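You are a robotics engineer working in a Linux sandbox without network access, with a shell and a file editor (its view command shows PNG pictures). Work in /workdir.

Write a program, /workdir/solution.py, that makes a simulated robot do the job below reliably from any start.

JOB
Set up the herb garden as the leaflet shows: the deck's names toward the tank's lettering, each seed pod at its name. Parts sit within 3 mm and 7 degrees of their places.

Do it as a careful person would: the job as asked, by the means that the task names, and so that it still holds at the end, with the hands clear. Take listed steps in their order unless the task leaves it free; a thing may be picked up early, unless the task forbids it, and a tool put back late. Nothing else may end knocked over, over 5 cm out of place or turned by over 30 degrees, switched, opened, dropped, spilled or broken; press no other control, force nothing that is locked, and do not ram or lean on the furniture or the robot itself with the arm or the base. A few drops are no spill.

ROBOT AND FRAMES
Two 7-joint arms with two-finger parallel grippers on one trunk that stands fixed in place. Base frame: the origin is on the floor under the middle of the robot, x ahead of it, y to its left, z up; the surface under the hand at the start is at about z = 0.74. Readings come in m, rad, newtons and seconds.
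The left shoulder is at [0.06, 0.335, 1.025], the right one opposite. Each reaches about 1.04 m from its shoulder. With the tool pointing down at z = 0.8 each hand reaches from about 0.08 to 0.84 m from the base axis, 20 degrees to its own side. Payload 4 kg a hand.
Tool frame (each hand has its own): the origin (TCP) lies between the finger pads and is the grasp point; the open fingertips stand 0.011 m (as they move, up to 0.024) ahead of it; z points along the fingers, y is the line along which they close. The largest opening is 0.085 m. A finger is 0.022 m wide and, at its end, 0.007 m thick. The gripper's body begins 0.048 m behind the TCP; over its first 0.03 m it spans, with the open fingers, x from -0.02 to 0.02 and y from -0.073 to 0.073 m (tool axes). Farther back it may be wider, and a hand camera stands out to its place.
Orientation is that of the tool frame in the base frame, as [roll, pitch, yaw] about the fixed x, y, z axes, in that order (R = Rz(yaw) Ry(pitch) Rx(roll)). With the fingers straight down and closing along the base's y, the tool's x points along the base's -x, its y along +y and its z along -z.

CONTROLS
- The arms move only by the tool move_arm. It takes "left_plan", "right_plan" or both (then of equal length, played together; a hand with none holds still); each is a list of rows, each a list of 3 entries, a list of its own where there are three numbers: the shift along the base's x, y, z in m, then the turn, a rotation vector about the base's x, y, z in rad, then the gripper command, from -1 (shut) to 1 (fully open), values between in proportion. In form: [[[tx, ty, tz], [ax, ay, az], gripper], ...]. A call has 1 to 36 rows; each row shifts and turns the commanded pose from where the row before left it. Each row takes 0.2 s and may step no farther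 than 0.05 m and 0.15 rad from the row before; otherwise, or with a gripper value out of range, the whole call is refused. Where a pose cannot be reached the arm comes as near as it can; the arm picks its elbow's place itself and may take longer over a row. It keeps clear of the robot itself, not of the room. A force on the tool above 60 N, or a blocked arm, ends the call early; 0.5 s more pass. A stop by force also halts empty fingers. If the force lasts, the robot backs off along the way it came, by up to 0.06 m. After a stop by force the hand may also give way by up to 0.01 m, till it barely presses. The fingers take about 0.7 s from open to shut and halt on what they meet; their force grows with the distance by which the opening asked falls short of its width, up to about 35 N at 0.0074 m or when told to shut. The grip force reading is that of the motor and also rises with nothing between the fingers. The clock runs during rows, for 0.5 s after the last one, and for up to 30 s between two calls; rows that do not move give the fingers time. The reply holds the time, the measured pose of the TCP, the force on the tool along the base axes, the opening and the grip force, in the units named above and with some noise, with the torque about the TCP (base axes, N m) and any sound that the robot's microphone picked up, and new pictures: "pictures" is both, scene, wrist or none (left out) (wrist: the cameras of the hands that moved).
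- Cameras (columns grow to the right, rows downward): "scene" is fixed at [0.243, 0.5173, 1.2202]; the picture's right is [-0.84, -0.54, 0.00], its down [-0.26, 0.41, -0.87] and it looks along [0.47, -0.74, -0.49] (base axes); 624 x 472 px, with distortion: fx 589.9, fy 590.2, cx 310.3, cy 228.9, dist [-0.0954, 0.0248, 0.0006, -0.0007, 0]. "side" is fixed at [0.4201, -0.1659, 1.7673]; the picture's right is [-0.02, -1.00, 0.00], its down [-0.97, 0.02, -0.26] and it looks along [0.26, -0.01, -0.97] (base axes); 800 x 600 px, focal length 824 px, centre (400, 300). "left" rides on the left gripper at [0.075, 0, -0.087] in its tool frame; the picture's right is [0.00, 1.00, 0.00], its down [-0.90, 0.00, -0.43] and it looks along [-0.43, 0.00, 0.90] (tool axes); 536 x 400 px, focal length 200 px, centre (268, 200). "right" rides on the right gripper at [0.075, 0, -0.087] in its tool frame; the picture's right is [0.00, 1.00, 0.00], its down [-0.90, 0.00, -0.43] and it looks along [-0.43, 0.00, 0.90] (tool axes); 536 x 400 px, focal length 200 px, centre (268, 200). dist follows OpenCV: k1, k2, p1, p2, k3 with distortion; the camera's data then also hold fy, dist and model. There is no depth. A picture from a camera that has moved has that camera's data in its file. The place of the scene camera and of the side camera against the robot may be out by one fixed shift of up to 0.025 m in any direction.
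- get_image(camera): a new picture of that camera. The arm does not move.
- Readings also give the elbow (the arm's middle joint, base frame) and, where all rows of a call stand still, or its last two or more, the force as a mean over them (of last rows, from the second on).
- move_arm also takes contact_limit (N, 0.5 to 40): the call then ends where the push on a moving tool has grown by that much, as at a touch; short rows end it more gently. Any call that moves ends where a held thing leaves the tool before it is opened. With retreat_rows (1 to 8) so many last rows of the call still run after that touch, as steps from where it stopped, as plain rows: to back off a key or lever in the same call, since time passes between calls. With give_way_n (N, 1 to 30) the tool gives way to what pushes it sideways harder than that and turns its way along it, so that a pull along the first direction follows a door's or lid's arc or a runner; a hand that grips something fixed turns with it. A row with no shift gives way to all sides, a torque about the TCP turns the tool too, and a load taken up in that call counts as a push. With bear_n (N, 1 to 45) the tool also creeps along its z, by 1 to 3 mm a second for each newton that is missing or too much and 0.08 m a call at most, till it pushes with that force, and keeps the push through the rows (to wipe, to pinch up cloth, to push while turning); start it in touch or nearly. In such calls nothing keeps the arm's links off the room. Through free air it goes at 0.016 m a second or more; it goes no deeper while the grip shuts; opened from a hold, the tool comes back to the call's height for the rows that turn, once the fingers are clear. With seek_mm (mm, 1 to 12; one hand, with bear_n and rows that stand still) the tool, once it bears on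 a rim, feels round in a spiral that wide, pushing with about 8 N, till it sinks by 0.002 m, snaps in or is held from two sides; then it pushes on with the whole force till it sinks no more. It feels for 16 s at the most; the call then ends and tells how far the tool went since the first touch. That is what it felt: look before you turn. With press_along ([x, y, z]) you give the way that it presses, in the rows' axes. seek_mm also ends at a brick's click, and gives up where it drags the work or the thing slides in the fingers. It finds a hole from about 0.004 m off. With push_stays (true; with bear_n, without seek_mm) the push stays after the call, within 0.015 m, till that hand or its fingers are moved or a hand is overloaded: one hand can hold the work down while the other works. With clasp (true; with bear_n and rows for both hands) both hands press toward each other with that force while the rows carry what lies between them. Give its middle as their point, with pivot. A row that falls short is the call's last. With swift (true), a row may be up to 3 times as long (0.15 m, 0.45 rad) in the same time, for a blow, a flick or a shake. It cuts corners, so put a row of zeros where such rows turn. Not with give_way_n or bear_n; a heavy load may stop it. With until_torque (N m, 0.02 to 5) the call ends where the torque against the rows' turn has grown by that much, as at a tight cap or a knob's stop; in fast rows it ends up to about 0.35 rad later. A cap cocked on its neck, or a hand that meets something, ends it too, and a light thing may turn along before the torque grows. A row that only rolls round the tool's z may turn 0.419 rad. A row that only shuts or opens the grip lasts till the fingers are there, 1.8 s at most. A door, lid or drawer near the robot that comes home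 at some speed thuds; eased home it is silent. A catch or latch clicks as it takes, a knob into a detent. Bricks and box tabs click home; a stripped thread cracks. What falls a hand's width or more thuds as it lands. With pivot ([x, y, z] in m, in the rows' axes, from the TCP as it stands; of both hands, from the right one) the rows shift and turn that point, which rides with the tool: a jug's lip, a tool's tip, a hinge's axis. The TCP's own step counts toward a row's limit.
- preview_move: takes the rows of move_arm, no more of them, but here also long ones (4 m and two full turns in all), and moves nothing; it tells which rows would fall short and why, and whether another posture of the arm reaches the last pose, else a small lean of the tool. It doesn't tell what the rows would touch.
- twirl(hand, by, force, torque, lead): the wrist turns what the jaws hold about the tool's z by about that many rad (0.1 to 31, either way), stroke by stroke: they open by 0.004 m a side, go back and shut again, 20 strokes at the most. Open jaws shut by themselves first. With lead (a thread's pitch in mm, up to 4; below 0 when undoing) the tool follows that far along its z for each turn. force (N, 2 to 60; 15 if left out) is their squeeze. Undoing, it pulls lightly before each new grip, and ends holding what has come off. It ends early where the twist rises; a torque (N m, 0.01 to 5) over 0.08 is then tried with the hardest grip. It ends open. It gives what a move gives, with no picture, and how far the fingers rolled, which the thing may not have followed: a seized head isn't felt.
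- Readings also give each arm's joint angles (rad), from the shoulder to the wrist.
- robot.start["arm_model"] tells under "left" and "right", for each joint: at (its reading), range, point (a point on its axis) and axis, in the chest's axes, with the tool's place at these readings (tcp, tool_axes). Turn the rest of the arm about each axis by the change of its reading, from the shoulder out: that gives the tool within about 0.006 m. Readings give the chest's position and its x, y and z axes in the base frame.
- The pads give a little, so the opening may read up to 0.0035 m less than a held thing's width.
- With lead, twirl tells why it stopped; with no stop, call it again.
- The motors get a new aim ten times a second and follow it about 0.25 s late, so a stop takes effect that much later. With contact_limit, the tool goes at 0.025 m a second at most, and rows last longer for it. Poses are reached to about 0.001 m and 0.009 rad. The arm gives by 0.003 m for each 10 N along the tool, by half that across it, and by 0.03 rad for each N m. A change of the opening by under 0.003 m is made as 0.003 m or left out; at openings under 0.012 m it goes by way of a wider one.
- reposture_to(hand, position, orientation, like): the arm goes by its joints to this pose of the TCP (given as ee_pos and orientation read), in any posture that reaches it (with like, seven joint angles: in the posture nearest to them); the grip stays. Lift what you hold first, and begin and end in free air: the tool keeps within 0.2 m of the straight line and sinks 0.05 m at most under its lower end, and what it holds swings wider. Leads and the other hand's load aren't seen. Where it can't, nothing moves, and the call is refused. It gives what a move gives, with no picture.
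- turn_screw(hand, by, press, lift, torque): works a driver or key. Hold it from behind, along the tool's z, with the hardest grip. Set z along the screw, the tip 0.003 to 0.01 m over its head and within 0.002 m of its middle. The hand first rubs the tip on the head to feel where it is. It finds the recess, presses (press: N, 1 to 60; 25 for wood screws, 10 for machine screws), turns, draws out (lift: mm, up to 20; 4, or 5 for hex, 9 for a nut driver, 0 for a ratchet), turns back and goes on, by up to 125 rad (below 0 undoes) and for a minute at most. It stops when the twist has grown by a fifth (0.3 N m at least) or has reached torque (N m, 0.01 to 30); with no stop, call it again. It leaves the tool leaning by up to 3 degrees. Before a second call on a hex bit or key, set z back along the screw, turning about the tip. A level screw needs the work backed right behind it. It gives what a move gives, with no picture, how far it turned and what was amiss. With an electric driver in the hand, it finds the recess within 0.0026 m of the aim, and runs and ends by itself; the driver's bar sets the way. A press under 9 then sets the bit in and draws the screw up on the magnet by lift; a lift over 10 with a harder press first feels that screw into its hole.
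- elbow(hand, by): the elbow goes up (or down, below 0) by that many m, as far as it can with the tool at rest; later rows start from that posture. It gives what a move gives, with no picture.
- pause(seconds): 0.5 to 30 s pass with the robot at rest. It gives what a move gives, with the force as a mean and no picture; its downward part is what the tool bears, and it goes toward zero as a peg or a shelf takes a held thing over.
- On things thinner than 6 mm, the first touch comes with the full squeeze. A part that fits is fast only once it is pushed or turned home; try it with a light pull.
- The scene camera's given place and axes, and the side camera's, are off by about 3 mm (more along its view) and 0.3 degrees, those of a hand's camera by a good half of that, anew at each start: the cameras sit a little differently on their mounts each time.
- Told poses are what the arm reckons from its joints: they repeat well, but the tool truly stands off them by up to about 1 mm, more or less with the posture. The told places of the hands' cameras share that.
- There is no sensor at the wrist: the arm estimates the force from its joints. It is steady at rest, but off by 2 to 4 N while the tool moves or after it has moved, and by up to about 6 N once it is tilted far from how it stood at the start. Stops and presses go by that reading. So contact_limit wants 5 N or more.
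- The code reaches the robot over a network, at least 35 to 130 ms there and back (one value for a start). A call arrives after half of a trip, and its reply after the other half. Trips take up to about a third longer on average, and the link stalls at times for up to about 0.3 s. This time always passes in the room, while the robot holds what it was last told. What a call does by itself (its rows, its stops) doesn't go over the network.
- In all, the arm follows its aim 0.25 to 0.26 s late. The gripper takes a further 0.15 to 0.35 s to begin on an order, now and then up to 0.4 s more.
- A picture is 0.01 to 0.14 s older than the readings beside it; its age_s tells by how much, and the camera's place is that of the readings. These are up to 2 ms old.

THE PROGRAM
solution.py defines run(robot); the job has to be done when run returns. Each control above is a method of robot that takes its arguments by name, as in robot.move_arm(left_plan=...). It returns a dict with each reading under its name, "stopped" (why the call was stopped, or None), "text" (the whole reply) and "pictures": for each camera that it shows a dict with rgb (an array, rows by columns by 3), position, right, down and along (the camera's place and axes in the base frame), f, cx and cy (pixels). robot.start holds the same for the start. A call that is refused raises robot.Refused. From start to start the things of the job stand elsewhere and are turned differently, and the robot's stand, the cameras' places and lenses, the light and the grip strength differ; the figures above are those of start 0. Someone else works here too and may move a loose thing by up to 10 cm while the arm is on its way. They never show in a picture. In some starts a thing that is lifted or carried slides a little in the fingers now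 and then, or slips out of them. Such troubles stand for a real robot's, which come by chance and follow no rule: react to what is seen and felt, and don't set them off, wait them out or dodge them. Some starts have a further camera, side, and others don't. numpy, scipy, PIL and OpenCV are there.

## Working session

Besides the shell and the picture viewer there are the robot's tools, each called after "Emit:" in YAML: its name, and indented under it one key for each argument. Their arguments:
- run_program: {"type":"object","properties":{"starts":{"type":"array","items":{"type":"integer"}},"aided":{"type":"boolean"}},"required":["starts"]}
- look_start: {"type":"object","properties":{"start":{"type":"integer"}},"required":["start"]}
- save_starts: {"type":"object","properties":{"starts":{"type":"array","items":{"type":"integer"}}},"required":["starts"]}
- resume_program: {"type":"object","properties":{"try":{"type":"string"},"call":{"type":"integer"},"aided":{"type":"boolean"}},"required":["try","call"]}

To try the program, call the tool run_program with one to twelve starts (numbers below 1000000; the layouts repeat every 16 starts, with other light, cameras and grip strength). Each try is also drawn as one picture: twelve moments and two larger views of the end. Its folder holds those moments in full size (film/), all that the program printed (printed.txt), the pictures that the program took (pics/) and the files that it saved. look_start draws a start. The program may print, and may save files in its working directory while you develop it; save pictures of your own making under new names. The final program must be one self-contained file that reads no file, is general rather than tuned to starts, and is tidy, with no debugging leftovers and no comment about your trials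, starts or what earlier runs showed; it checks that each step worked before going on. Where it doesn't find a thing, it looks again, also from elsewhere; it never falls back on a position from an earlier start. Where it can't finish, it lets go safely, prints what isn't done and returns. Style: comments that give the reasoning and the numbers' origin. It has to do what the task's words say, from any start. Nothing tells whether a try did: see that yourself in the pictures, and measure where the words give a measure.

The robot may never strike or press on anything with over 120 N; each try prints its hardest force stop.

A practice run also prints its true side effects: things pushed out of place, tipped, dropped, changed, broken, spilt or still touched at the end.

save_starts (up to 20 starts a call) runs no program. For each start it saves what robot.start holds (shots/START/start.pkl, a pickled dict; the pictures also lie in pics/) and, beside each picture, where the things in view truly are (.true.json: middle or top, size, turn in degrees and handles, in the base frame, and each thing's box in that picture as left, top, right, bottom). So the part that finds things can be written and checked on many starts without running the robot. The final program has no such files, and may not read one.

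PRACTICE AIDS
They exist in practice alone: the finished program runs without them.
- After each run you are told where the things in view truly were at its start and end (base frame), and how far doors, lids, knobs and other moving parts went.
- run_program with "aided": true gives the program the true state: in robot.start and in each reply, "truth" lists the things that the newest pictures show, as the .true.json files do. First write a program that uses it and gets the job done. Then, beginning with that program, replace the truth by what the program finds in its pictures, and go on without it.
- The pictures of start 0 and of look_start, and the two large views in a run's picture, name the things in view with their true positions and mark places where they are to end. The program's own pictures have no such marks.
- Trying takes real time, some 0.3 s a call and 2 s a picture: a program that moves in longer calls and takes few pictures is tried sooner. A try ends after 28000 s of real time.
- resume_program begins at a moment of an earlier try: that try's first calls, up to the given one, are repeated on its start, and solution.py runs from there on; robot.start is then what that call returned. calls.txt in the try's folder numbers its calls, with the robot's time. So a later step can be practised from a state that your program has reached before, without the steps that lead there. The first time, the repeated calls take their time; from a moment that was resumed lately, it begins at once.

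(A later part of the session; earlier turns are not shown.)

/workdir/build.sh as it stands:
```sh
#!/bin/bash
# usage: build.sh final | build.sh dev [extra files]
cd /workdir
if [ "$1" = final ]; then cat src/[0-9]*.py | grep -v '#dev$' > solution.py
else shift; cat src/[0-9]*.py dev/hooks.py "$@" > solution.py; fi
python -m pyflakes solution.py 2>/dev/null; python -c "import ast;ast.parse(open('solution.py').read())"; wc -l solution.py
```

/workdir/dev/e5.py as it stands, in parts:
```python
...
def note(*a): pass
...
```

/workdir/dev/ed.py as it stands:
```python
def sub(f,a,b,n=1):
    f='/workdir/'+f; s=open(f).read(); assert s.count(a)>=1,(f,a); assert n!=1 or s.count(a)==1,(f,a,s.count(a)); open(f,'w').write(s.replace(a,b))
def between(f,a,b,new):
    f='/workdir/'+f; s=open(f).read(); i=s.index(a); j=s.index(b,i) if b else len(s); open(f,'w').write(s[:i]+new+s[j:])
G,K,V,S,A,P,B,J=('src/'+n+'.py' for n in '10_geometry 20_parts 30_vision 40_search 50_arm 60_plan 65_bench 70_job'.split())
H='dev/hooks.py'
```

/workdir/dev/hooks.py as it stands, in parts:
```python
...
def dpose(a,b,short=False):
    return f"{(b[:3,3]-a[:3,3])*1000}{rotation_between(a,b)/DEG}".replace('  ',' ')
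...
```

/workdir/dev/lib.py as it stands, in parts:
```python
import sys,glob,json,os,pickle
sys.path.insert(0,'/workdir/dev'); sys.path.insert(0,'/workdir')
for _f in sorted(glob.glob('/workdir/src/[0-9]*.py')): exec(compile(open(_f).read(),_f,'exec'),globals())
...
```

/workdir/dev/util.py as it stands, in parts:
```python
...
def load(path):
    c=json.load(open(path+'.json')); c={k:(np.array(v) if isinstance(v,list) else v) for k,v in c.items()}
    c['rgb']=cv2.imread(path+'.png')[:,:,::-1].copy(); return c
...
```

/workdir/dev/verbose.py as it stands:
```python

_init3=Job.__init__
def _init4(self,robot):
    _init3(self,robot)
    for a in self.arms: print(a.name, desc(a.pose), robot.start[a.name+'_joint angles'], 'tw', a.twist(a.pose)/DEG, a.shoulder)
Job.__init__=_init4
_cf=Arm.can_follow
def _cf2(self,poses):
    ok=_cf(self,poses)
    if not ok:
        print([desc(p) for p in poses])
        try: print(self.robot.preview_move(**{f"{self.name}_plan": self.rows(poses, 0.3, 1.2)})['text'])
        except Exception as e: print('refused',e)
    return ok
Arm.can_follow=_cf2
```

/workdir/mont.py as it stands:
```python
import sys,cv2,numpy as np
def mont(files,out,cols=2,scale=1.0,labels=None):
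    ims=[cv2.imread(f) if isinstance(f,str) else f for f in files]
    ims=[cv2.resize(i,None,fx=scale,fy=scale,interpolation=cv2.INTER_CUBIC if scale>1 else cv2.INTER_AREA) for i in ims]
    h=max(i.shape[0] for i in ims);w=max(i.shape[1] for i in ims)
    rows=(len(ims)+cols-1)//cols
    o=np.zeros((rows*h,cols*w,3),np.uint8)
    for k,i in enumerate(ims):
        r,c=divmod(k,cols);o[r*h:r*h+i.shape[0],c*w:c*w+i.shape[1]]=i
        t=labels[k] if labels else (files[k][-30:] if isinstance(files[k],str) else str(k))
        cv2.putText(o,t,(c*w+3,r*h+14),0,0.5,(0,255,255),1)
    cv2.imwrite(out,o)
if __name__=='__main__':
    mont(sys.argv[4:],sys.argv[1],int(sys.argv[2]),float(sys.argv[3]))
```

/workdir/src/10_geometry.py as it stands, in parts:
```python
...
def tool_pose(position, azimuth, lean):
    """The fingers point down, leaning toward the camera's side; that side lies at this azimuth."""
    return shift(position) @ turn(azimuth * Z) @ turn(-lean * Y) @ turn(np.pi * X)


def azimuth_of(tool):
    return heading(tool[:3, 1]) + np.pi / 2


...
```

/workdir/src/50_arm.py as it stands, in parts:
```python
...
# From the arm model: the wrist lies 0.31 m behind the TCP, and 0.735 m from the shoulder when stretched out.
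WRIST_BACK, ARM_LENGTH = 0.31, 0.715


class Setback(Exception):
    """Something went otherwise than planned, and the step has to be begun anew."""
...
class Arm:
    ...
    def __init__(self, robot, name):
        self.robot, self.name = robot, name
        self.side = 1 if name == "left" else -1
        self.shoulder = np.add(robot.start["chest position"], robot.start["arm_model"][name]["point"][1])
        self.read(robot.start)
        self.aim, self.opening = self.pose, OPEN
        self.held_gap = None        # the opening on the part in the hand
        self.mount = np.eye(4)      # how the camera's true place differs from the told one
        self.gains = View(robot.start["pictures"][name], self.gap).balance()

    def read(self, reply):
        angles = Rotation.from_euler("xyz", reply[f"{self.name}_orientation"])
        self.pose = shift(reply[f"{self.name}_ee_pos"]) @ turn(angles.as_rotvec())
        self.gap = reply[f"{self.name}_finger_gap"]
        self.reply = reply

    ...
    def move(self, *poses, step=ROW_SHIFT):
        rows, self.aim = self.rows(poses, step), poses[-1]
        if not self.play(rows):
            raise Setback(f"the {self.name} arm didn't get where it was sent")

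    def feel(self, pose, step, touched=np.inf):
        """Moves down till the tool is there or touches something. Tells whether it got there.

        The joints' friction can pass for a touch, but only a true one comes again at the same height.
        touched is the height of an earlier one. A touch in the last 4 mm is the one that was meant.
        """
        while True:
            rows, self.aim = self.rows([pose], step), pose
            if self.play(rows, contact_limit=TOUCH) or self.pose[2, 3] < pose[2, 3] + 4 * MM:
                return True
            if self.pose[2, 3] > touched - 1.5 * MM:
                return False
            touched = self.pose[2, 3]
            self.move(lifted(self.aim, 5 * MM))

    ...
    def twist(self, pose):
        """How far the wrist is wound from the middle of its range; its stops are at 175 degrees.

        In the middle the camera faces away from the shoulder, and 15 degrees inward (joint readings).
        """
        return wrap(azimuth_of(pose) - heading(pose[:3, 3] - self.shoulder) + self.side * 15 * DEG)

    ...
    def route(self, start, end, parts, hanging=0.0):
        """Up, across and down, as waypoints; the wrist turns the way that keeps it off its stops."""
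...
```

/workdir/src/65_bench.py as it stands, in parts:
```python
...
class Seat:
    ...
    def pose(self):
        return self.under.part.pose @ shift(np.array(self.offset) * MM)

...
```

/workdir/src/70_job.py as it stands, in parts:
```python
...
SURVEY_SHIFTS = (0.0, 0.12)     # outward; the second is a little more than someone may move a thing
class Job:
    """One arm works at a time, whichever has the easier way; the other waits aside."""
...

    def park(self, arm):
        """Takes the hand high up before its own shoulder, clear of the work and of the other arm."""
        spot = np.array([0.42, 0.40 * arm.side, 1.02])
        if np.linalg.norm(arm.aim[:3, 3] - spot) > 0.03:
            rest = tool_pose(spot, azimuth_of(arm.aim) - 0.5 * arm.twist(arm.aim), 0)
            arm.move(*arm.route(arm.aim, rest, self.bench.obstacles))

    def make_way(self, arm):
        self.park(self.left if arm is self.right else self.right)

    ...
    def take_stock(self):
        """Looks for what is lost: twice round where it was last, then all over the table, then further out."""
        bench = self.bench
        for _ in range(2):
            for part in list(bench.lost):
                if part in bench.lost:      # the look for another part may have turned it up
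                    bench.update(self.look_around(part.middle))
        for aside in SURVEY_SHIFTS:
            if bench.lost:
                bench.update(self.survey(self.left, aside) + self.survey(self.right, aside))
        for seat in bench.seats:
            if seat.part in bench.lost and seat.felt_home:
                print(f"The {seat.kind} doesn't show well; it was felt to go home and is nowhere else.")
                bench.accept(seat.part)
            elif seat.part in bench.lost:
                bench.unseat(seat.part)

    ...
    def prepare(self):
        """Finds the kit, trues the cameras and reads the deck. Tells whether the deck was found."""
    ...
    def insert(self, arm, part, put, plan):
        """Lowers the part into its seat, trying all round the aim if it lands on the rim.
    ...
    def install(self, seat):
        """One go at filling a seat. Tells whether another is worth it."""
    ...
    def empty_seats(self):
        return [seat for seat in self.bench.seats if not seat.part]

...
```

```bash
cd /workdir && cat > dev/postures.py <<'EOF'
import pickle,glob,numpy as np,sys
np.set_printoptions(precision=2,suppress=True,linewidth=200)
lo=int(sys.argv[1]) if len(sys.argv)>1 else 0
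for f in sorted(glob.glob('shots/*/start.pkl'),key=lambda f:int(f.split('/')[1])):
    if int(f.split('/')[1])<lo: continue
    s=pickle.load(open(f,'rb'))
    print(f.split('/')[1],*[f"{np.array(s[h+'_ee_pos'])} {np.array(s[h+'_joint angles'])}" for h in('left','right')], np.array(s['left_orientation'])[2:], np.array(s['right_orientation'])[2:])
EOF
python dev/postures.py; python - <<'EOF'
import pickle
s=pickle.load(open('/workdir/shots/0/start.pkl','rb'))
print(s['arm_model']['left'])
EOF
ls runs/022_start207/pics | tail -30
```

```text
0 [0.43 0.16 1.08] [-0.06  0.31 -0.69  1.45  0.2   1.46  2.52] [ 0.43 -0.17  1.06] [-0.15  0.32 -0.77  1.52  0.22  1.39  2.5 ] [3.14] [-3.14]
1 [0.48 0.25 1.  ] [-0.37  0.45 -0.81  1.61  0.34  1.23  2.64] [ 0.52 -0.16  1.02] [-0.07  0.55 -0.72  1.34  0.35  1.38  2.5 ] [3.14] [-3.14]
2 [0.48 0.25 1.07] [-0.07  0.31 -0.36  1.41  0.11  1.44  2.85] [ 0.5  -0.22  1.  ] [-0.33  0.54 -0.92  1.53  0.44  1.29  2.5 ] [3.14] [3.14]
3 [0.51 0.2  0.99] [-0.22  0.54 -0.8   1.5   0.39  1.27  2.51] [ 0.52 -0.16  1.02] [-0.05  0.55 -0.71  1.32  0.35  1.4   2.5 ] [-3.14] [-3.14]
4 [0.55 0.31 0.99] [-0.56  0.75 -1.19  1.4   0.69  1.45  2.54] [ 0.48 -0.25  1.07] [-0.52  0.51 -1.18  1.4   0.47  1.53  2.52] [-3.14] [3.14]
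5 [0.5  0.22 1.  ] [-0.31  0.54 -0.91  1.52  0.44  1.3   2.5 ] [ 0.52 -0.17  1.  ] [-0.09  0.55 -0.72  1.39  0.36  1.33  2.5 ] [-3.14] [3.14]
6 [0.51 0.2  1.04] [-0.12  0.46 -0.65  1.39  0.28  1.38  2.62] [ 0.5  -0.21  1.06] [-0.3   0.49 -0.92  1.36  0.39  1.48  2.55] [-3.14] [3.14]
7 [0.43 0.17 1.09] [-0.    0.25 -0.53  1.45  0.12  1.48  2.61] [ 0.51 -0.18  1.04] [-0.17  0.53 -0.82  1.34  0.39  1.43  2.5 ] [-3.14] [3.14]
8 [0.41 0.2  1.1 ] [-0.01  0.17 -0.42  1.52  0.07  1.46  2.73] [ 0.42 -0.19  1.09] [-0.38  0.32 -1.04  1.48  0.28  1.5   2.48] [-3.14] [-3.14]
9 [0.43 0.17 1.09] [-0.    0.26 -0.55  1.45  0.13  1.48  2.6 ] [ 0.42 -0.18  1.07] [-0.31  0.34 -0.97  1.54  0.28  1.41  2.46] [3.14] [3.14]
10 [0.41 0.21 1.09] [-0.62  0.47 -1.46  1.55  0.47  1.54  2.3 ] [ 0.42 -0.19  1.08] [-0.3   0.28 -0.87  1.54  0.21  1.42  2.55] [3.14] [3.14]
11 [0.47 0.26 1.07] [-0.51  0.42 -1.01  1.45  0.36  1.46  2.64] [ 0.42 -0.18  1.1 ] [-0.23  0.28 -0.84  1.46  0.21  1.49  2.54] [3.14] [-3.14]
12 [0.5  0.21 1.02] [-0.15  0.44 -0.62  1.46  0.26  1.32  2.65] [ 0.49 -0.23  1.  ] [-0.43  0.57 -1.06  1.55  0.51  1.32  2.45] [-3.14] [-3.14]
13 [0.43 0.16 1.08] [-0.07  0.3  -0.68  1.47  0.18  1.44  2.54] [ 0.49 -0.23  1.06] [-0.42  0.55 -1.11  1.4   0.49  1.49  2.47] [3.14] [3.14]
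14 [0.5  0.2  1.04] [-0.17  0.47 -0.72  1.38  0.3   1.41  2.6 ] [ 0.52 -0.17  0.99] [-0.12  0.57 -0.77  1.43  0.4   1.3   2.47] [3.14] [-3.14]
15 [0.48 0.25 1.06] [-0.07  0.33 -0.37  1.45  0.12  1.39  2.84] [ 0.5  -0.22  1.03] [-0.4   0.56 -1.09  1.45  0.5   1.43  2.45] [-3.14] [3.14]
16 [0.4  0.22 1.1 ] [-0.7   0.54 -1.62  1.55  0.54  1.61  2.24] [ 0.51 -0.18  1.04] [-0.15  0.54 -0.81  1.34  0.39  1.43  2.5 ] [-3.14] [-3.14]
17 [0.49 0.24 1.02] [-0.26  0.41 -0.69  1.52  0.27  1.31  2.68] [ 0.43 -0.17  1.07] [-0.22  0.32 -0.86  1.51  0.25  1.42  2.48] [-3.14] [3.14]
18 [0.47 0.27 1.03] [-0.54  0.46 -1.04  1.56  0.41  1.35  2.6 ] [ 0.5  -0.22  1.05] [-0.4   0.56 -1.11  1.39  0.49  1.49  2.46] [3.14] [3.14]
19 [0.5  0.22 1.02] [-0.16  0.43 -0.6   1.5   0.24  1.29  2.68] [ 0.42 -0.18  1.08] [-0.23  0.3  -0.84  1.52  0.22  1.43  2.52] [3.14] [3.14]
20 [0.51 0.18 0.99] [-0.2   0.61 -0.91  1.44  0.48  1.32  2.41] [ 0.49 -0.23  1.04] [-0.38  0.5  -0.99  1.44  0.42  1.42  2.53] [-3.14] [-3.14]
21 [0.42 0.18 1.08] [ 0.07  0.23 -0.42  1.5   0.09  1.44  2.65] [ 0.51 -0.18  1.02] [-0.14  0.55 -0.79  1.37  0.38  1.38  2.5 ] [3.14] [3.14]
22 [0.47 0.27 1.08] [-0.23  0.3  -0.53  1.43  0.15  1.46  2.85] [ 0.5  -0.21  1.02] [-0.32  0.54 -0.96  1.44  0.45  1.39  2.48] [-3.14] [3.14]
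23 [0.52 0.17 1.02] [-0.09  0.54 -0.72  1.37  0.35  1.37  2.51] [ 0.52 -0.17  1.01] [-0.12  0.55 -0.75  1.39  0.37  1.35  2.5 ] [3.14] [3.14]
24 [0.48 0.25 1.07] [-0.07  0.32 -0.37  1.42  0.11  1.42  2.84] [ 0.49 -0.24  1.02] [-0.46  0.52 -1.05  1.53  0.46  1.36  2.51] [-3.14] [3.14]
25 [0.43 0.16 1.09] [ 0.08  0.27 -0.48  1.45  0.13  1.46  2.59] [ 0.51 -0.19  0.99] [-0.2   0.56 -0.84  1.46  0.42  1.31  2.47] [3.14] [-3.14]
26 [0.51 0.18 1.03] [-0.03  0.48 -0.58  1.35  0.26  1.39  2.6 ] [ 0.51 -0.19  1.01] [-0.21  0.56 -0.87  1.43  0.43  1.35  2.47] [-3.14] [3.14]
27 [0.51 0.19 0.99] [-0.17  0.53 -0.75  1.49  0.37  1.27  2.52] [ 0.49 -0.24  1.05] [-0.49  0.53 -1.15  1.44  0.49  1.48  2.49] [3.14] [-3.14]
28 [0.49 0.23 1.  ] [-0.47  0.68 -1.26  1.52  0.65  1.42  2.32] [ 0.43 -0.16  1.1 ] [-0.16  0.31 -0.81  1.42  0.23  1.5   2.5 ] [-3.14] [3.14]
29 [0.5  0.29 1.04] [-0.55  0.53 -1.06  1.44  0.47  1.43  2.63] [ 0.52 -0.17  1.  ] [-0.13  0.57 -0.78  1.41  0.4   1.33  2.47] [3.14] [-3.14]
30 [0.54 0.33 1.  ] [-0.49  0.57 -0.84  1.44  0.43  1.32  2.77] [ 0.52 -0.14  1.03] [-0.02  0.58 -0.74  1.27  0.38  1.43  2.46] [3.14] [-3.14]
31 [0.49 0.24 1.07] [-0.15  0.35 -0.52  1.4   0.18  1.43  2.77] [ 0.49 -0.23  1.03] [-0.45  0.57 -1.13  1.46  0.52  1.43  2.44] [3.14] [3.14]
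1000 [0.43 0.17 1.08] [-0.01  0.25 -0.55  1.5   0.13  1.43  2.61] [ 0.43 -0.16  1.09] [-0.13  0.31 -0.78  1.44  0.22  1.48  2.5 ] [3.14] [-3.14]
1001 [0.48 0.26 1.06] [-0.2   0.32 -0.52  1.46  0.16  1.4   2.82] [ 0.5  -0.2   1.01] [-0.29  0.57 -0.97  1.44  0.47  1.37  2.45] [3.14] [3.14]
50002 [0.41 0.22 1.1 ] [-0.61  0.34 -1.28  1.53  0.33  1.51  2.47] [ 0.52 -0.14  1.  ] [ 0.03  0.56 -0.61  1.34  0.33  1.33  2.5 ] [-3.14] [-3.14]
777777 [0.49 0.24 1.02] [-0.13  0.38 -0.49  1.52  0.18  1.28  2.77] [ 0.48 -0.26  1.  ] [-0.58  0.61 -1.24  1.59  0.58  1.37  2.42] [-3.14] [3.14]
{'at': [-0.06266, 0.30753, -0.68818, 1.44723, 0.19478, 1.45595, 2.51659], 'range': [[-3.05433, 3.05433], [-2.19911, 2.19911], [-3.05433, 3.05433], [0.03491, 2.53073], [-3.05433, 3.05433], [-2.04204, 2.04204], [-3.05433, 3.05433]], 'point': [[0.06, 0.33, -0.1284], [0.0597, 0.3354, 0.0], [0.1228, 0.3457, 0.2005], [0.1829, 0.3446, 0.4022], [0.3473, 0.2183, 0.3796], [0.4326, 0.1566, 0.3674], [0.4324, 0.1565, 0.2]], 'axis': [[0.0, 0.0, -1.0], [-0.0627, 0.998, 0.0], [0.3022, 0.019, 0.9531], [0.5557, 0.8088, -0.1923], [0.8059, -0.5809, -0.1147], [0.5848, 0.8112, -0.0001], [-0.0001, 0.0, -1.0]], 'slides': [False, False, False, False, False, False, False], 'tcp': [0.4324, 0.1565, 0.0579], 'tool_axes': [[-1.0, -0.0004, 0.0001], [-0.0004, 1.0, 0.0], [-0.0001, 0.0, -1.0]]}
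484_right.json
484_right.png
487_right.json
487_right.png
492_right.json
492_right.png
496_right.json
496_right.png
504_right.json
504_right.png
515_right.json
515_right.png
519_right.json
519_right.png
522_right.json
522_right.png
525_right.json
525_right.png
529_right.json
529_right.png
532_right.json
532_right.png
535_right.json
535_right.png
539_right.json
539_right.png
542_right.json
542_right.png
545_right.json
545_right.png
```

Emit:
save_starts:
  starts: [201,300,301,302,303,304,305,306,307,308,309,310,311,312,313,314,315,316,317,318]

```text
shots/201: start.pkl, pics/000_scene.true.json, pics/000_right.true.json, pics/000_left.true.json, pics/000_side.true.json
shots/300: start.pkl, pics/000_scene.true.json, pics/000_right.true.json, pics/000_left.true.json, pics/000_side.true.json
shots/301: start.pkl, pics/000_scene.true.json, pics/000_right.true.json, pics/000_left.true.json, pics/000_side.true.json
shots/302: start.pkl, pics/000_scene.true.json, pics/000_right.true.json, pics/000_left.true.json, pics/000_side.true.json
shots/303: start.pkl, pics/000_scene.true.json, pics/000_right.true.json, pics/000_left.true.json, pics/000_side.true.json
shots/304: start.pkl, pics/000_scene.true.json, pics/000_right.true.json, pics/000_left.true.json, pics/000_side.true.json
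shots/305: start.pkl, pics/000_scene.true.json, pics/000_right.true.json, pics/000_left.true.json, pics/000_side.true.json
shots/306: start.pkl, pics/000_scene.true.json, pics/000_right.true.json, pics/000_left.true.json, pics/000_side.true.json
shots/307: start.pkl, pics/000_scene.true.json, pics/000_right.true.json, pics/000_left.true.json, pics/000_side.true.json
shots/308: start.pkl, pics/000_scene.true.json, pics/000_right.true.json, pics/000_left.true.json, pics/000_side.true.json
shots/309: start.pkl, pics/000_scene.true.json, pics/000_right.true.json, pics/000_left.true.json, pics/000_side.true.json
shots/310: start.pkl, pics/000_scene.true.json, pics/000_right.true.json, pics/000_left.true.json, pics/000_side.true.json
shots/311: start.pkl, pics/000_scene.true.json, pics/000_right.true.json, pics/000_left.true.json, pics/000_side.true.json
shots/312: start.pkl, pics/000_scene.true.json, pics/000_right.true.json, pics/000_left.true.json, pics/000_side.true.json
shots/313: start.pkl, pics/000_scene.true.json, pics/000_right.true.json, pics/000_left.true.json, pics/000_side.true.json
shots/314: start.pkl, pics/000_scene.true.json, pics/000_right.true.json, pics/000_left.true.json, pics/000_side.true.json
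shots/315: start.pkl, pics/000_scene.true.json, pics/000_right.true.json, pics/000_left.true.json, pics/000_side.true.json
shots/316: start.pkl, pics/000_scene.true.json, pics/000_right.true.json, pics/000_left.true.json, pics/000_side.true.json
shots/317: start.pkl, pics/000_scene.true.json, pics/000_right.true.json, pics/000_left.true.json, pics/000_side.true.json
shots/318: start.pkl, pics/000_scene.true.json, pics/000_right.true.json, pics/000_left.true.json, pics/000_side.true.json
```

```bash
cd /workdir && python dev/postures.py 201 | head -21; cat > dev/e6.py <<'EOF'
import sys; sys.path.insert(0,'/workdir/dev')
from lib import *
import json
fs=sorted(glob.glob('runs/022_start207/pics/*_right.png'))
print([os.path.basename(f)[:3] for f in fs[-48:]])
ims=[]
for f in fs[-15:]:
    im=cv2.imread(f); cv2.putText(im,os.path.basename(f)[:3],(5,25),0,0.8,(0,0,255),2); ims.append(cv2.resize(im,None,fx=0.7,fy=0.7))
cv2.imwrite('/tmp/m.png',np.vstack([np.hstack(ims[i:i+3]) for i in range(0,15,3)]))
EOF
python dev/e6.py
```

```text
201 [0.54 0.31 0.99] [ 0.58  0.56  0.9   1.46 -0.44  1.33 -2.79] [ 0.52 -0.14  0.99] [ 0.02  0.58 -0.63  1.36  0.34  1.31  2.49] [3.14] [-3.14]
300 [0.5  0.21 1.04] [-0.13  0.44 -0.61  1.4   0.25  1.38  2.65] [ 0.41 -0.2   1.09] [-0.55  0.37 -1.26  1.52  0.35  1.51  2.42] [3.14] [3.14]
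301 [0.51 0.2  1.01] [-0.17  0.49 -0.72  1.45  0.33  1.32  2.58] [ 0.52 -0.16  1.04] [-0.05  0.54 -0.71  1.29  0.35  1.44  2.51] [-3.14] [3.14]
302 [0.5  0.22 1.01] [-0.47  0.68 -1.26  1.51  0.65  1.42  2.32] [ 0.51 -0.18  1.03] [-0.17  0.53 -0.82  1.36  0.39  1.41  2.5 ] [3.14] [3.14]
303 [0.42 0.18 1.08] [ 0.04  0.24 -0.47  1.51  0.11  1.42  2.63] [ 0.51 -0.17  1.04] [-0.13  0.54 -0.79  1.33  0.38  1.42  2.5 ] [3.14] [3.14]
304 [0.43 0.15 1.06] [ 0.06  0.3  -0.52  1.51  0.15  1.37  2.56] [ 0.51 -0.18  1.02] [-0.15  0.54 -0.79  1.38  0.38  1.38  2.5 ] [-3.14] [-3.14]
305 [0.52 0.17 0.99] [-0.11  0.56 -0.74  1.43  0.38  1.3   2.49] [ 0.48 -0.26  1.02] [-0.58  0.58 -1.23  1.57  0.56  1.39  2.44] [3.14] [3.14]
306 [0.42 0.19 1.07] [-0.1   0.23 -0.6   1.55  0.13  1.4   2.63] [ 0.49 -0.24  1.03] [-0.46  0.55 -1.11  1.48  0.5   1.41  2.47] [-3.14] [3.14]
307 [0.43 0.17 1.09] [-0.01  0.25 -0.55  1.47  0.13  1.45  2.6 ] [ 0.49 -0.23  1.05] [-0.46  0.56 -1.16  1.44  0.52  1.47  2.45] [-3.14] [3.14]
308 [0.5  0.21 1.01] [-0.2   0.47 -0.71  1.49  0.31  1.29  2.6 ] [ 0.41 -0.21  1.1 ] [-0.61  0.35 -1.29  1.53  0.34  1.52  2.46] [-3.14] [3.14]
309 [0.42 0.18 1.08] [-0.03  0.24 -0.54  1.52  0.13  1.42  2.62] [ 0.48 -0.25  1.03] [-0.56  0.57 -1.23  1.52  0.55  1.43  2.45] [3.14] [3.14]
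310 [0.49 0.24 1.04] [-0.17  0.37 -0.55  1.46  0.2   1.36  2.75] [ 0.41 -0.21  1.08] [-0.57  0.37 -1.27  1.55  0.35  1.48  2.43] [3.14] [3.14]
311 [0.5  0.21 1.02] [-0.15  0.44 -0.62  1.46  0.26  1.32  2.65] [ 0.48 -0.25  1.06] [-0.5   0.5  -1.11  1.44  0.45  1.48  2.54] [3.14] [3.14]
312 [0.43 0.16 1.07] [-0.17  0.35 -0.84  1.49  0.26  1.42  2.45] [ 0.51 -0.18  1.01] [-0.16  0.56 -0.83  1.41  0.41  1.35  2.47] [3.14] [3.14]
313 [0.5  0.21 1.06] [-0.12  0.41 -0.59  1.37  0.23  1.42  2.68] [ 0.51 -0.2   1.02] [-0.28  0.56 -0.94  1.43  0.45  1.38  2.46] [3.14] [-3.14]
314 [0.41 0.2  1.09] [-0.59  0.47 -1.44  1.53  0.47  1.54  2.29] [ 0.5  -0.21  1.05] [-0.27  0.49 -0.87  1.38  0.38  1.44  2.55] [-3.14] [-3.14]
315 [0.48 0.26 1.04] [ 2.45 -0.82  1.45  1.55  0.82  1.67  2.19] [ 0.43 -0.16  1.07] [-0.11  0.33 -0.77  1.48  0.23  1.43  2.48] [-3.14] [3.14]
316 [0.42 0.18 1.09] [ 0.07  0.21 -0.4   1.49  0.08  1.46  2.67] [ 0.51 -0.19  1.03] [-0.19  0.53 -0.82  1.39  0.39  1.39  2.51] [3.14] [3.14]
317 [0.48 0.25 1.04] [-0.28  0.39 -0.7   1.48  0.25  1.36  2.71] [ 0.44 -0.12  1.04] [ 0.07  0.38 -0.61  1.49  0.22  1.34  2.45] [3.14] [-3.14]
318 [0.42 0.2  1.09] [-0.08  0.2  -0.55  1.52  0.11  1.45  2.67] [ 0.5  -0.21  1.04] [-0.36  0.58 -1.08  1.4   0.5   1.46  2.44] [-3.14] [3.14]
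1000 [0.43 0.17 1.08] [-0.01  0.25 -0.55  1.5   0.13  1.43  2.61] [ 0.43 -0.16  1.09] [-0.13  0.31 -0.78  1.44  0.22  1.48  2.5 ] [3.14] [-3.14]
['302', '309', '314', '325', '328', '330', '334', '339', '344', '347', '349', '355', '363', '373', '377', '383', '388', '391', '394', '398', '402', '410', '414', '417', '420', '424', '433', '441', '451', '454', '461', '465', '473', '484', '487', '492', '496', '504', '515', '519', '522', '525', '529', '532', '535', '539', '542', '545']
```

View /tmp/m.png

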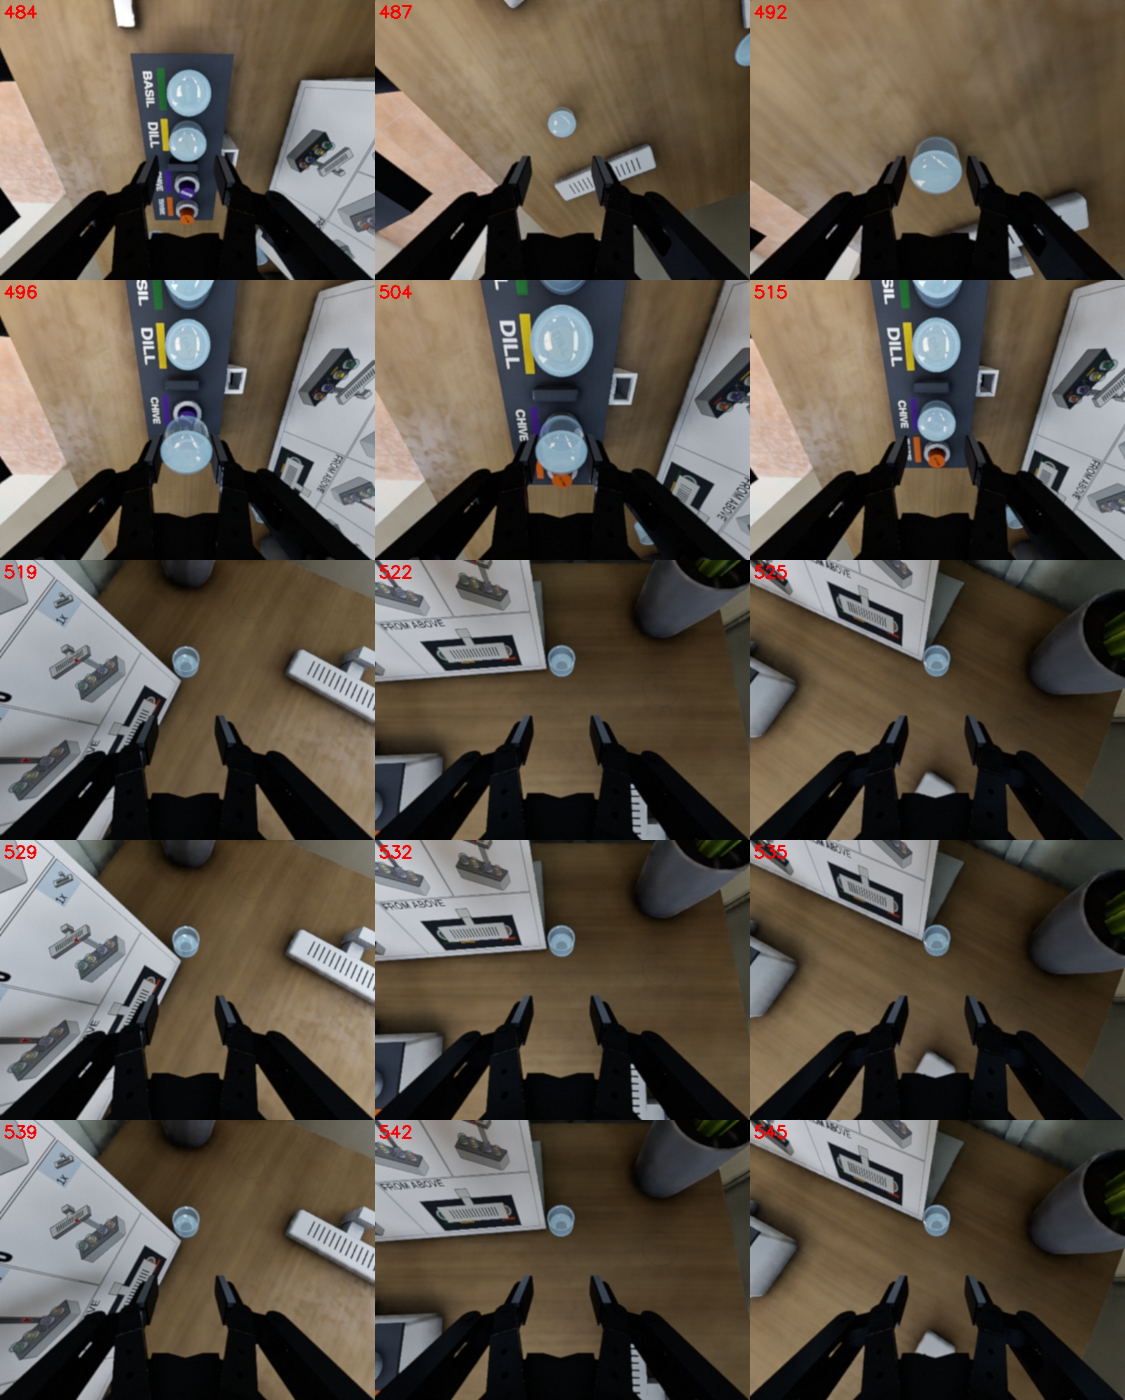

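Emit:
save_starts:
  starts: [320,321,322,323,324,325,326,327,328,329,330,331,332,333,334,335,336,337,338,339]

```text
shots/320: start.pkl, pics/000_scene.true.json, pics/000_right.true.json, pics/000_left.true.json, pics/000_side.true.json
shots/321: start.pkl, pics/000_scene.true.json, pics/000_right.true.json, pics/000_left.true.json, pics/000_side.true.json
shots/322: start.pkl, pics/000_scene.true.json, pics/000_right.true.json, pics/000_left.true.json, pics/000_side.true.json
shots/323: start.pkl, pics/000_scene.true.json, pics/000_right.true.json, pics/000_left.true.json, pics/000_side.true.json
shots/324: start.pkl, pics/000_scene.true.json, pics/000_right.true.json, pics/000_left.true.json, pics/000_side.true.json
shots/325: start.pkl, pics/000_scene.true.json, pics/000_right.true.json, pics/000_left.true.json, pics/000_side.true.json
shots/326: start.pkl, pics/000_scene.true.json, pics/000_right.true.json, pics/000_left.true.json, pics/000_side.true.json
shots/327: start.pkl, pics/000_scene.true.json, pics/000_right.true.json, pics/000_left.true.json, pics/000_side.true.json
shots/328: start.pkl, pics/000_scene.true.json, pics/000_right.true.json, pics/000_left.true.json, pics/000_side.true.json
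shots/329: start.pkl, pics/000_scene.true.json, pics/000_right.true.json, pics/000_left.true.json, pics/000_side.true.json
shots/330: start.pkl, pics/000_scene.true.json, pics/000_right.true.json, pics/000_left.true.json, pics/000_side.true.json
shots/331: start.pkl, pics/000_scene.true.json, pics/000_right.true.json, pics/000_left.true.json, pics/000_side.true.json
shots/332: start.pkl, pics/000_scene.true.json, pics/000_right.true.json, pics/000_left.true.json, pics/000_side.true.json
shots/333: start.pkl, pics/000_scene.true.json, pics/000_right.true.json, pics/000_left.true.json, pics/000_side.true.json
shots/334: start.pkl, pics/000_scene.true.json, pics/000_right.true.json, pics/000_left.true.json, pics/000_side.true.json
shots/335: start.pkl, pics/000_scene.true.json, pics/000_right.true.json, pics/000_left.true.json, pics/000_side.true.json
shots/336: start.pkl, pics/000_scene.true.json, pics/000_right.true.json, pics/000_left.true.json, pics/000_side.true.json
shots/337: start.pkl, pics/000_scene.true.json, pics/000_right.true.json, pics/000_left.true.json, pics/000_side.true.json
shots/338: start.pkl, pics/000_scene.true.json, pics/000_right.true.json, pics/000_left.true.json, pics/000_side.true.json
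shots/339: start.pkl, pics/000_scene.true.json, pics/000_right.true.json, pics/000_left.true.json, pics/000_side.true.json
```

Emit:
save_starts:
  starts: [340,341,342,343,344,345,346,347,348,349,350,351,352,353,354,355,356,357,358,359]

```text
shots/340: start.pkl, pics/000_scene.true.json, pics/000_right.true.json, pics/000_left.true.json, pics/000_side.true.json
shots/341: start.pkl, pics/000_scene.true.json, pics/000_right.true.json, pics/000_left.true.json, pics/000_side.true.json
shots/342: start.pkl, pics/000_scene.true.json, pics/000_right.true.json, pics/000_left.true.json, pics/000_side.true.json
shots/343: start.pkl, pics/000_scene.true.json, pics/000_right.true.json, pics/000_left.true.json, pics/000_side.true.json
shots/344: start.pkl, pics/000_scene.true.json, pics/000_right.true.json, pics/000_left.true.json, pics/000_side.true.json
shots/345: start.pkl, pics/000_scene.true.json, pics/000_right.true.json, pics/000_left.true.json, pics/000_side.true.json
shots/346: start.pkl, pics/000_scene.true.json, pics/000_right.true.json, pics/000_left.true.json, pics/000_side.true.json
shots/347: start.pkl, pics/000_scene.true.json, pics/000_right.true.json, pics/000_left.true.json, pics/000_side.true.json
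shots/348: start.pkl, pics/000_scene.true.json, pics/000_right.true.json, pics/000_left.true.json, pics/000_side.true.json
shots/349: start.pkl, pics/000_scene.true.json, pics/000_right.true.json, pics/000_left.true.json, pics/000_side.true.json
shots/350: start.pkl, pics/000_scene.true.json, pics/000_right.true.json, pics/000_left.true.json, pics/000_side.true.json
shots/351: start.pkl, pics/000_scene.true.json, pics/000_right.true.json, pics/000_left.true.json, pics/000_side.true.json
shots/352: start.pkl, pics/000_scene.true.json, pics/000_right.true.json, pics/000_left.true.json, pics/000_side.true.json
shots/353: start.pkl, pics/000_scene.true.json, pics/000_right.true.json, pics/000_left.true.json, pics/000_side.true.json
shots/354: start.pkl, pics/000_scene.true.json, pics/000_right.true.json, pics/000_left.true.json, pics/000_side.true.json
shots/355: start.pkl, pics/000_scene.true.json, pics/000_right.true.json, pics/000_left.true.json, pics/000_side.true.json
shots/356: start.pkl, pics/000_scene.true.json, pics/000_right.true.json, pics/000_left.true.json, pics/000_side.true.json
shots/357: start.pkl, pics/000_scene.true.json, pics/000_right.true.json, pics/000_left.true.json, pics/000_side.true.json
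shots/358: start.pkl, pics/000_scene.true.json, pics/000_right.true.json, pics/000_left.true.json, pics/000_side.true.json
shots/359: start.pkl, pics/000_scene.true.json, pics/000_right.true.json, pics/000_left.true.json, pics/000_side.true.json
```

Emit:
save_starts:
  starts: [360,361,362,363,364,365,366,367,368,369,370,371,372,373,374,375,376,377,378,379]

```text
shots/360: start.pkl, pics/000_scene.true.json, pics/000_right.true.json, pics/000_left.true.json, pics/000_side.true.json
shots/361: start.pkl, pics/000_scene.true.json, pics/000_right.true.json, pics/000_left.true.json, pics/000_side.true.json
shots/362: start.pkl, pics/000_scene.true.json, pics/000_right.true.json, pics/000_left.true.json, pics/000_side.true.json
shots/363: start.pkl, pics/000_scene.true.json, pics/000_right.true.json, pics/000_left.true.json, pics/000_side.true.json
shots/364: start.pkl, pics/000_scene.true.json, pics/000_right.true.json, pics/000_left.true.json, pics/000_side.true.json
shots/365: start.pkl, pics/000_scene.true.json, pics/000_right.true.json, pics/000_left.true.json, pics/000_side.true.json
shots/366: start.pkl, pics/000_scene.true.json, pics/000_right.true.json, pics/000_left.true.json, pics/000_side.true.json
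shots/367: start.pkl, pics/000_scene.true.json, pics/000_right.true.json, pics/000_left.true.json, pics/000_side.true.json
shots/368: start.pkl, pics/000_scene.true.json, pics/000_right.true.json, pics/000_left.true.json, pics/000_side.true.json
shots/369: start.pkl, pics/000_scene.true.json, pics/000_right.true.json, pics/000_left.true.json, pics/000_side.true.json
shots/370: start.pkl, pics/000_scene.true.json, pics/000_right.true.json, pics/000_left.true.json, pics/000_side.true.json
shots/371: start.pkl, pics/000_scene.true.json, pics/000_right.true.json, pics/000_left.true.json, pics/000_side.true.json
shots/372: start.pkl, pics/000_scene.true.json, pics/000_right.true.json, pics/000_left.true.json, pics/000_side.true.json
shots/373: start.pkl, pics/000_scene.true.json, pics/000_right.true.json, pics/000_left.true.json, pics/000_side.true.json
shots/374: start.pkl, pics/000_scene.true.json, pics/000_right.true.json, pics/000_left.true.json, pics/000_side.true.json
shots/375: start.pkl, pics/000_scene.true.json, pics/000_right.true.json, pics/000_left.true.json, pics/000_side.true.json
shots/376: start.pkl, pics/000_scene.true.json, pics/000_right.true.json, pics/000_left.true.json, pics/000_side.true.json
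shots/377: start.pkl, pics/000_scene.true.json, pics/000_right.true.json, pics/000_left.true.json, pics/000_side.true.json
shots/378: start.pkl, pics/000_scene.true.json, pics/000_right.true.json, pics/000_left.true.json, pics/000_side.true.json
shots/379: start.pkl, pics/000_scene.true.json, pics/000_right.true.json, pics/000_left.true.json, pics/000_side.true.json
```

Emit:
save_starts:
  starts: [380,381,382,383,384,385,386,387,388,389,390,391,392,393,394,395,396,397,398,399]

```text
shots/380: start.pkl, pics/000_scene.true.json, pics/000_right.true.json, pics/000_left.true.json, pics/000_side.true.json
shots/381: start.pkl, pics/000_scene.true.json, pics/000_right.true.json, pics/000_left.true.json, pics/000_side.true.json
shots/382: start.pkl, pics/000_scene.true.json, pics/000_right.true.json, pics/000_left.true.json, pics/000_side.true.json
shots/383: start.pkl, pics/000_scene.true.json, pics/000_right.true.json, pics/000_left.true.json, pics/000_side.true.json
shots/384: start.pkl, pics/000_scene.true.json, pics/000_right.true.json, pics/000_left.true.json, pics/000_side.true.json
shots/385: start.pkl, pics/000_scene.true.json, pics/000_right.true.json, pics/000_left.true.json, pics/000_side.true.json
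shots/386: start.pkl, pics/000_scene.true.json, pics/000_right.true.json, pics/000_left.true.json, pics/000_side.true.json
shots/387: start.pkl, pics/000_scene.true.json, pics/000_right.true.json, pics/000_left.true.json, pics/000_side.true.json
shots/388: start.pkl, pics/000_scene.true.json, pics/000_right.true.json, pics/000_left.true.json, pics/000_side.true.json
shots/389: start.pkl, pics/000_scene.true.json, pics/000_right.true.json, pics/000_left.true.json, pics/000_side.true.json
shots/390: start.pkl, pics/000_scene.true.json, pics/000_right.true.json, pics/000_left.true.json, pics/000_side.true.json
shots/391: start.pkl, pics/000_scene.true.json, pics/000_right.true.json, pics/000_left.true.json, pics/000_side.true.json
shots/392: start.pkl, pics/000_scene.true.json, pics/000_right.true.json, pics/000_left.true.json, pics/000_side.true.json
shots/393: start.pkl, pics/000_scene.true.json, pics/000_right.true.json, pics/000_left.true.json, pics/000_side.true.json
shots/394: start.pkl, pics/000_scene.true.json, pics/000_right.true.json, pics/000_left.true.json, pics/000_side.true.json
shots/395: start.pkl, pics/000_scene.true.json, pics/000_right.true.json, pics/000_left.true.json, pics/000_side.true.json
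shots/396: start.pkl, pics/000_scene.true.json, pics/000_right.true.json, pics/000_left.true.json, pics/000_side.true.json
shots/397: start.pkl, pics/000_scene.true.json, pics/000_right.true.json, pics/000_left.true.json, pics/000_side.true.json
shots/398: start.pkl, pics/000_scene.true.json, pics/000_right.true.json, pics/000_left.true.json, pics/000_side.true.json
shots/399: start.pkl, pics/000_scene.true.json, pics/000_right.true.json, pics/000_left.true.json, pics/000_side.true.json
```

```bash
cd /workdir && python - <<'EOF'
import pickle,glob,numpy as np
np.set_printoptions(precision=2,suppress=True,linewidth=200)
n=0;P=[]
for f in sorted(glob.glob('shots/*/start.pkl'),key=lambda f:int(f.split('/')[1])):
    s=pickle.load(open(f,'rb')); n+=1
    for h in('left','right'):
        q=np.array(s[h+'_joint angles']); P.append(np.abs(s[h+'_ee_pos']))
        if np.abs(q-[-.2,.45,-.85,1.45,.35,1.4,2.55]).max()>0.8: print(f.split('/')[1],h,np.array(s[h+'_ee_pos']),q,np.array(s[h+'_elbow']))
print(n,np.min(P,0),np.max(P,0))
EOF
cat dev/drop.py
```

```text
201 left [0.54 0.31 0.99] [ 0.58  0.56  0.9   1.46 -0.44  1.33 -2.79] [0.26 0.21 1.38]
315 left [0.48 0.26 1.04] [ 2.45 -0.82  1.45  1.55  0.82  1.67  2.19] [0.3  0.52 1.32]
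325 left [0.47 0.26 1.06] [ 2.43 -0.79  1.43  1.52  0.79  1.7   2.22] [0.29 0.51 1.32]
361 left [0.47 0.27 1.04] [ 2.41 -0.82  1.43  1.59  0.82  1.66  2.19] [0.29 0.53 1.31]
136 [0.4  0.12 0.99] [0.55 0.33 1.1 ]

DROP=dict(p=0.45,where='pick',kinds=None)
_pick=Job.pick
def _drop(arm,part,plan,h,tilt):
    note("DROP",part.kind,f"h {h*1000:.0f} tilt {tilt:.0f}")
    T=lifted(arm.aim,h)@turn(tilt*DEG*Y)
    if arm.stretch(T)>ARM_LENGTH: T=lifted(arm.aim,h)@turn(-tilt*DEG*Y)
    arm.move(lifted(arm.aim,h),T)
    o=arm.opening; arm.set_opening(plan.width+12*MM); arm.set_opening(o)
    raise Setback("dropped by hook")
def _pick2(self,part,plan):
    hold=_pick(self,part,plan)
    rng=DEV.setdefault('rng',np.random.default_rng(int(abs(self.left.robot.start['left_ee_pos'][0])*1e5)))
    done=DEV.setdefault('dropped',set())
    if id(part) not in done and (not DROP['kinds'] or part.kind in DROP['kinds']):
        done.add(id(part))
        if DROP['where']=='pick' and rng.random()<DROP['p']:
            big=part.kind in('deck','hood','post')
            _drop(plan.arm,part,plan,rng.uniform(0.025,0.06),0 if big else rng.choice([-1,1])*rng.uniform(10,30))
    return hold
Job.pick=_pick2
```

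```bash
cd /workdir && cat > /tmp/ed3.py <<'EOF'
import sys; sys.path.insert(0,'/workdir/dev')
from ed import *
sub(A,'''WRIST_BACK, ARM_LENGTH = 0.31, 0.715
''','''WRIST_BACK, ARM_LENGTH = 0.31, 0.715
# Joint readings, alike for both arms, with the elbow up and out and each joint far from its stops.
POSTURE = [-0.2, 0.5, -0.8, 1.5, 0.4, 1.4, 0.0]
''')
sub(A,'''    def feel(self, pose, step, touched=np.inf):
''','''    def take_posture(self, pose):
        """Goes to a pose by the joints, into the posture that twist reckons with. Tells whether it could."""
        try:
            self.read(self.robot.reposture_to(
                hand=self.name, position=pose[:3, 3].tolist(), like=POSTURE,
                orientation=Rotation.from_matrix(pose[:3, :3]).as_euler("xyz").tolist()))
        except self.robot.Refused as e:  #dev
            note("REFUSED", e); return False  #dev
        except self.robot.Refused:
            return False
        note("posture", self.name, self.reply["time_s"], self.reply[self.name + "_joint angles"], self.reply["stopped"], dpose(pose, self.pose))  #dev
        self.aim = self.pose
        return True

    def feel(self, pose, step, touched=np.inf):
''')
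sub(A,'''        self.read(robot.start)
''','''        self.rest = np.array([0.42, 0.40 * self.side, 1.02])    # high up, clear of the work and of the other arm
        self.read(robot.start)
''')
between(J,'    def park(self, arm):','    def make_way','''    def limber(self, arm):
        """An arm may begin with its shoulder or wrist wound up, so that rows would run it into a stop."""
        for spot in (arm.rest, arm.aim[:3, 3], arm.rest + 0.1 * Z):
            if arm.take_posture(tool_pose(spot, 0, 0)):
                break

    def park(self, arm):
        if np.linalg.norm(arm.aim[:3, 3] - arm.rest) > 0.03:
            rest = tool_pose(arm.rest, azimuth_of(arm.aim) - 0.5 * arm.twist(arm.aim), 0)
            arm.move(*arm.route(arm.aim, rest, self.bench.obstacles))

''')
sub(J,'''        bench = self.bench
        for aside in SURVEY_SHIFTS:
            shots''','''        bench = self.bench
        for arm in self.arms:
            self.limber(arm)
        for aside in SURVEY_SHIFTS:
            shots''')
EOF
python /tmp/ed3.py; cat > dev/only_prepare.py <<'EOF'

def _asm(self):
    self.prepare(); note("PREPARED", len(self.bench.parts), len(self.bench.lost))
    self.install(self.empty_seats()[0])
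Job.assemble=_asm
EOF
./build.sh dev dev/verbose.py dev/only_prepare.py
```

```text
1815 solution.py
```

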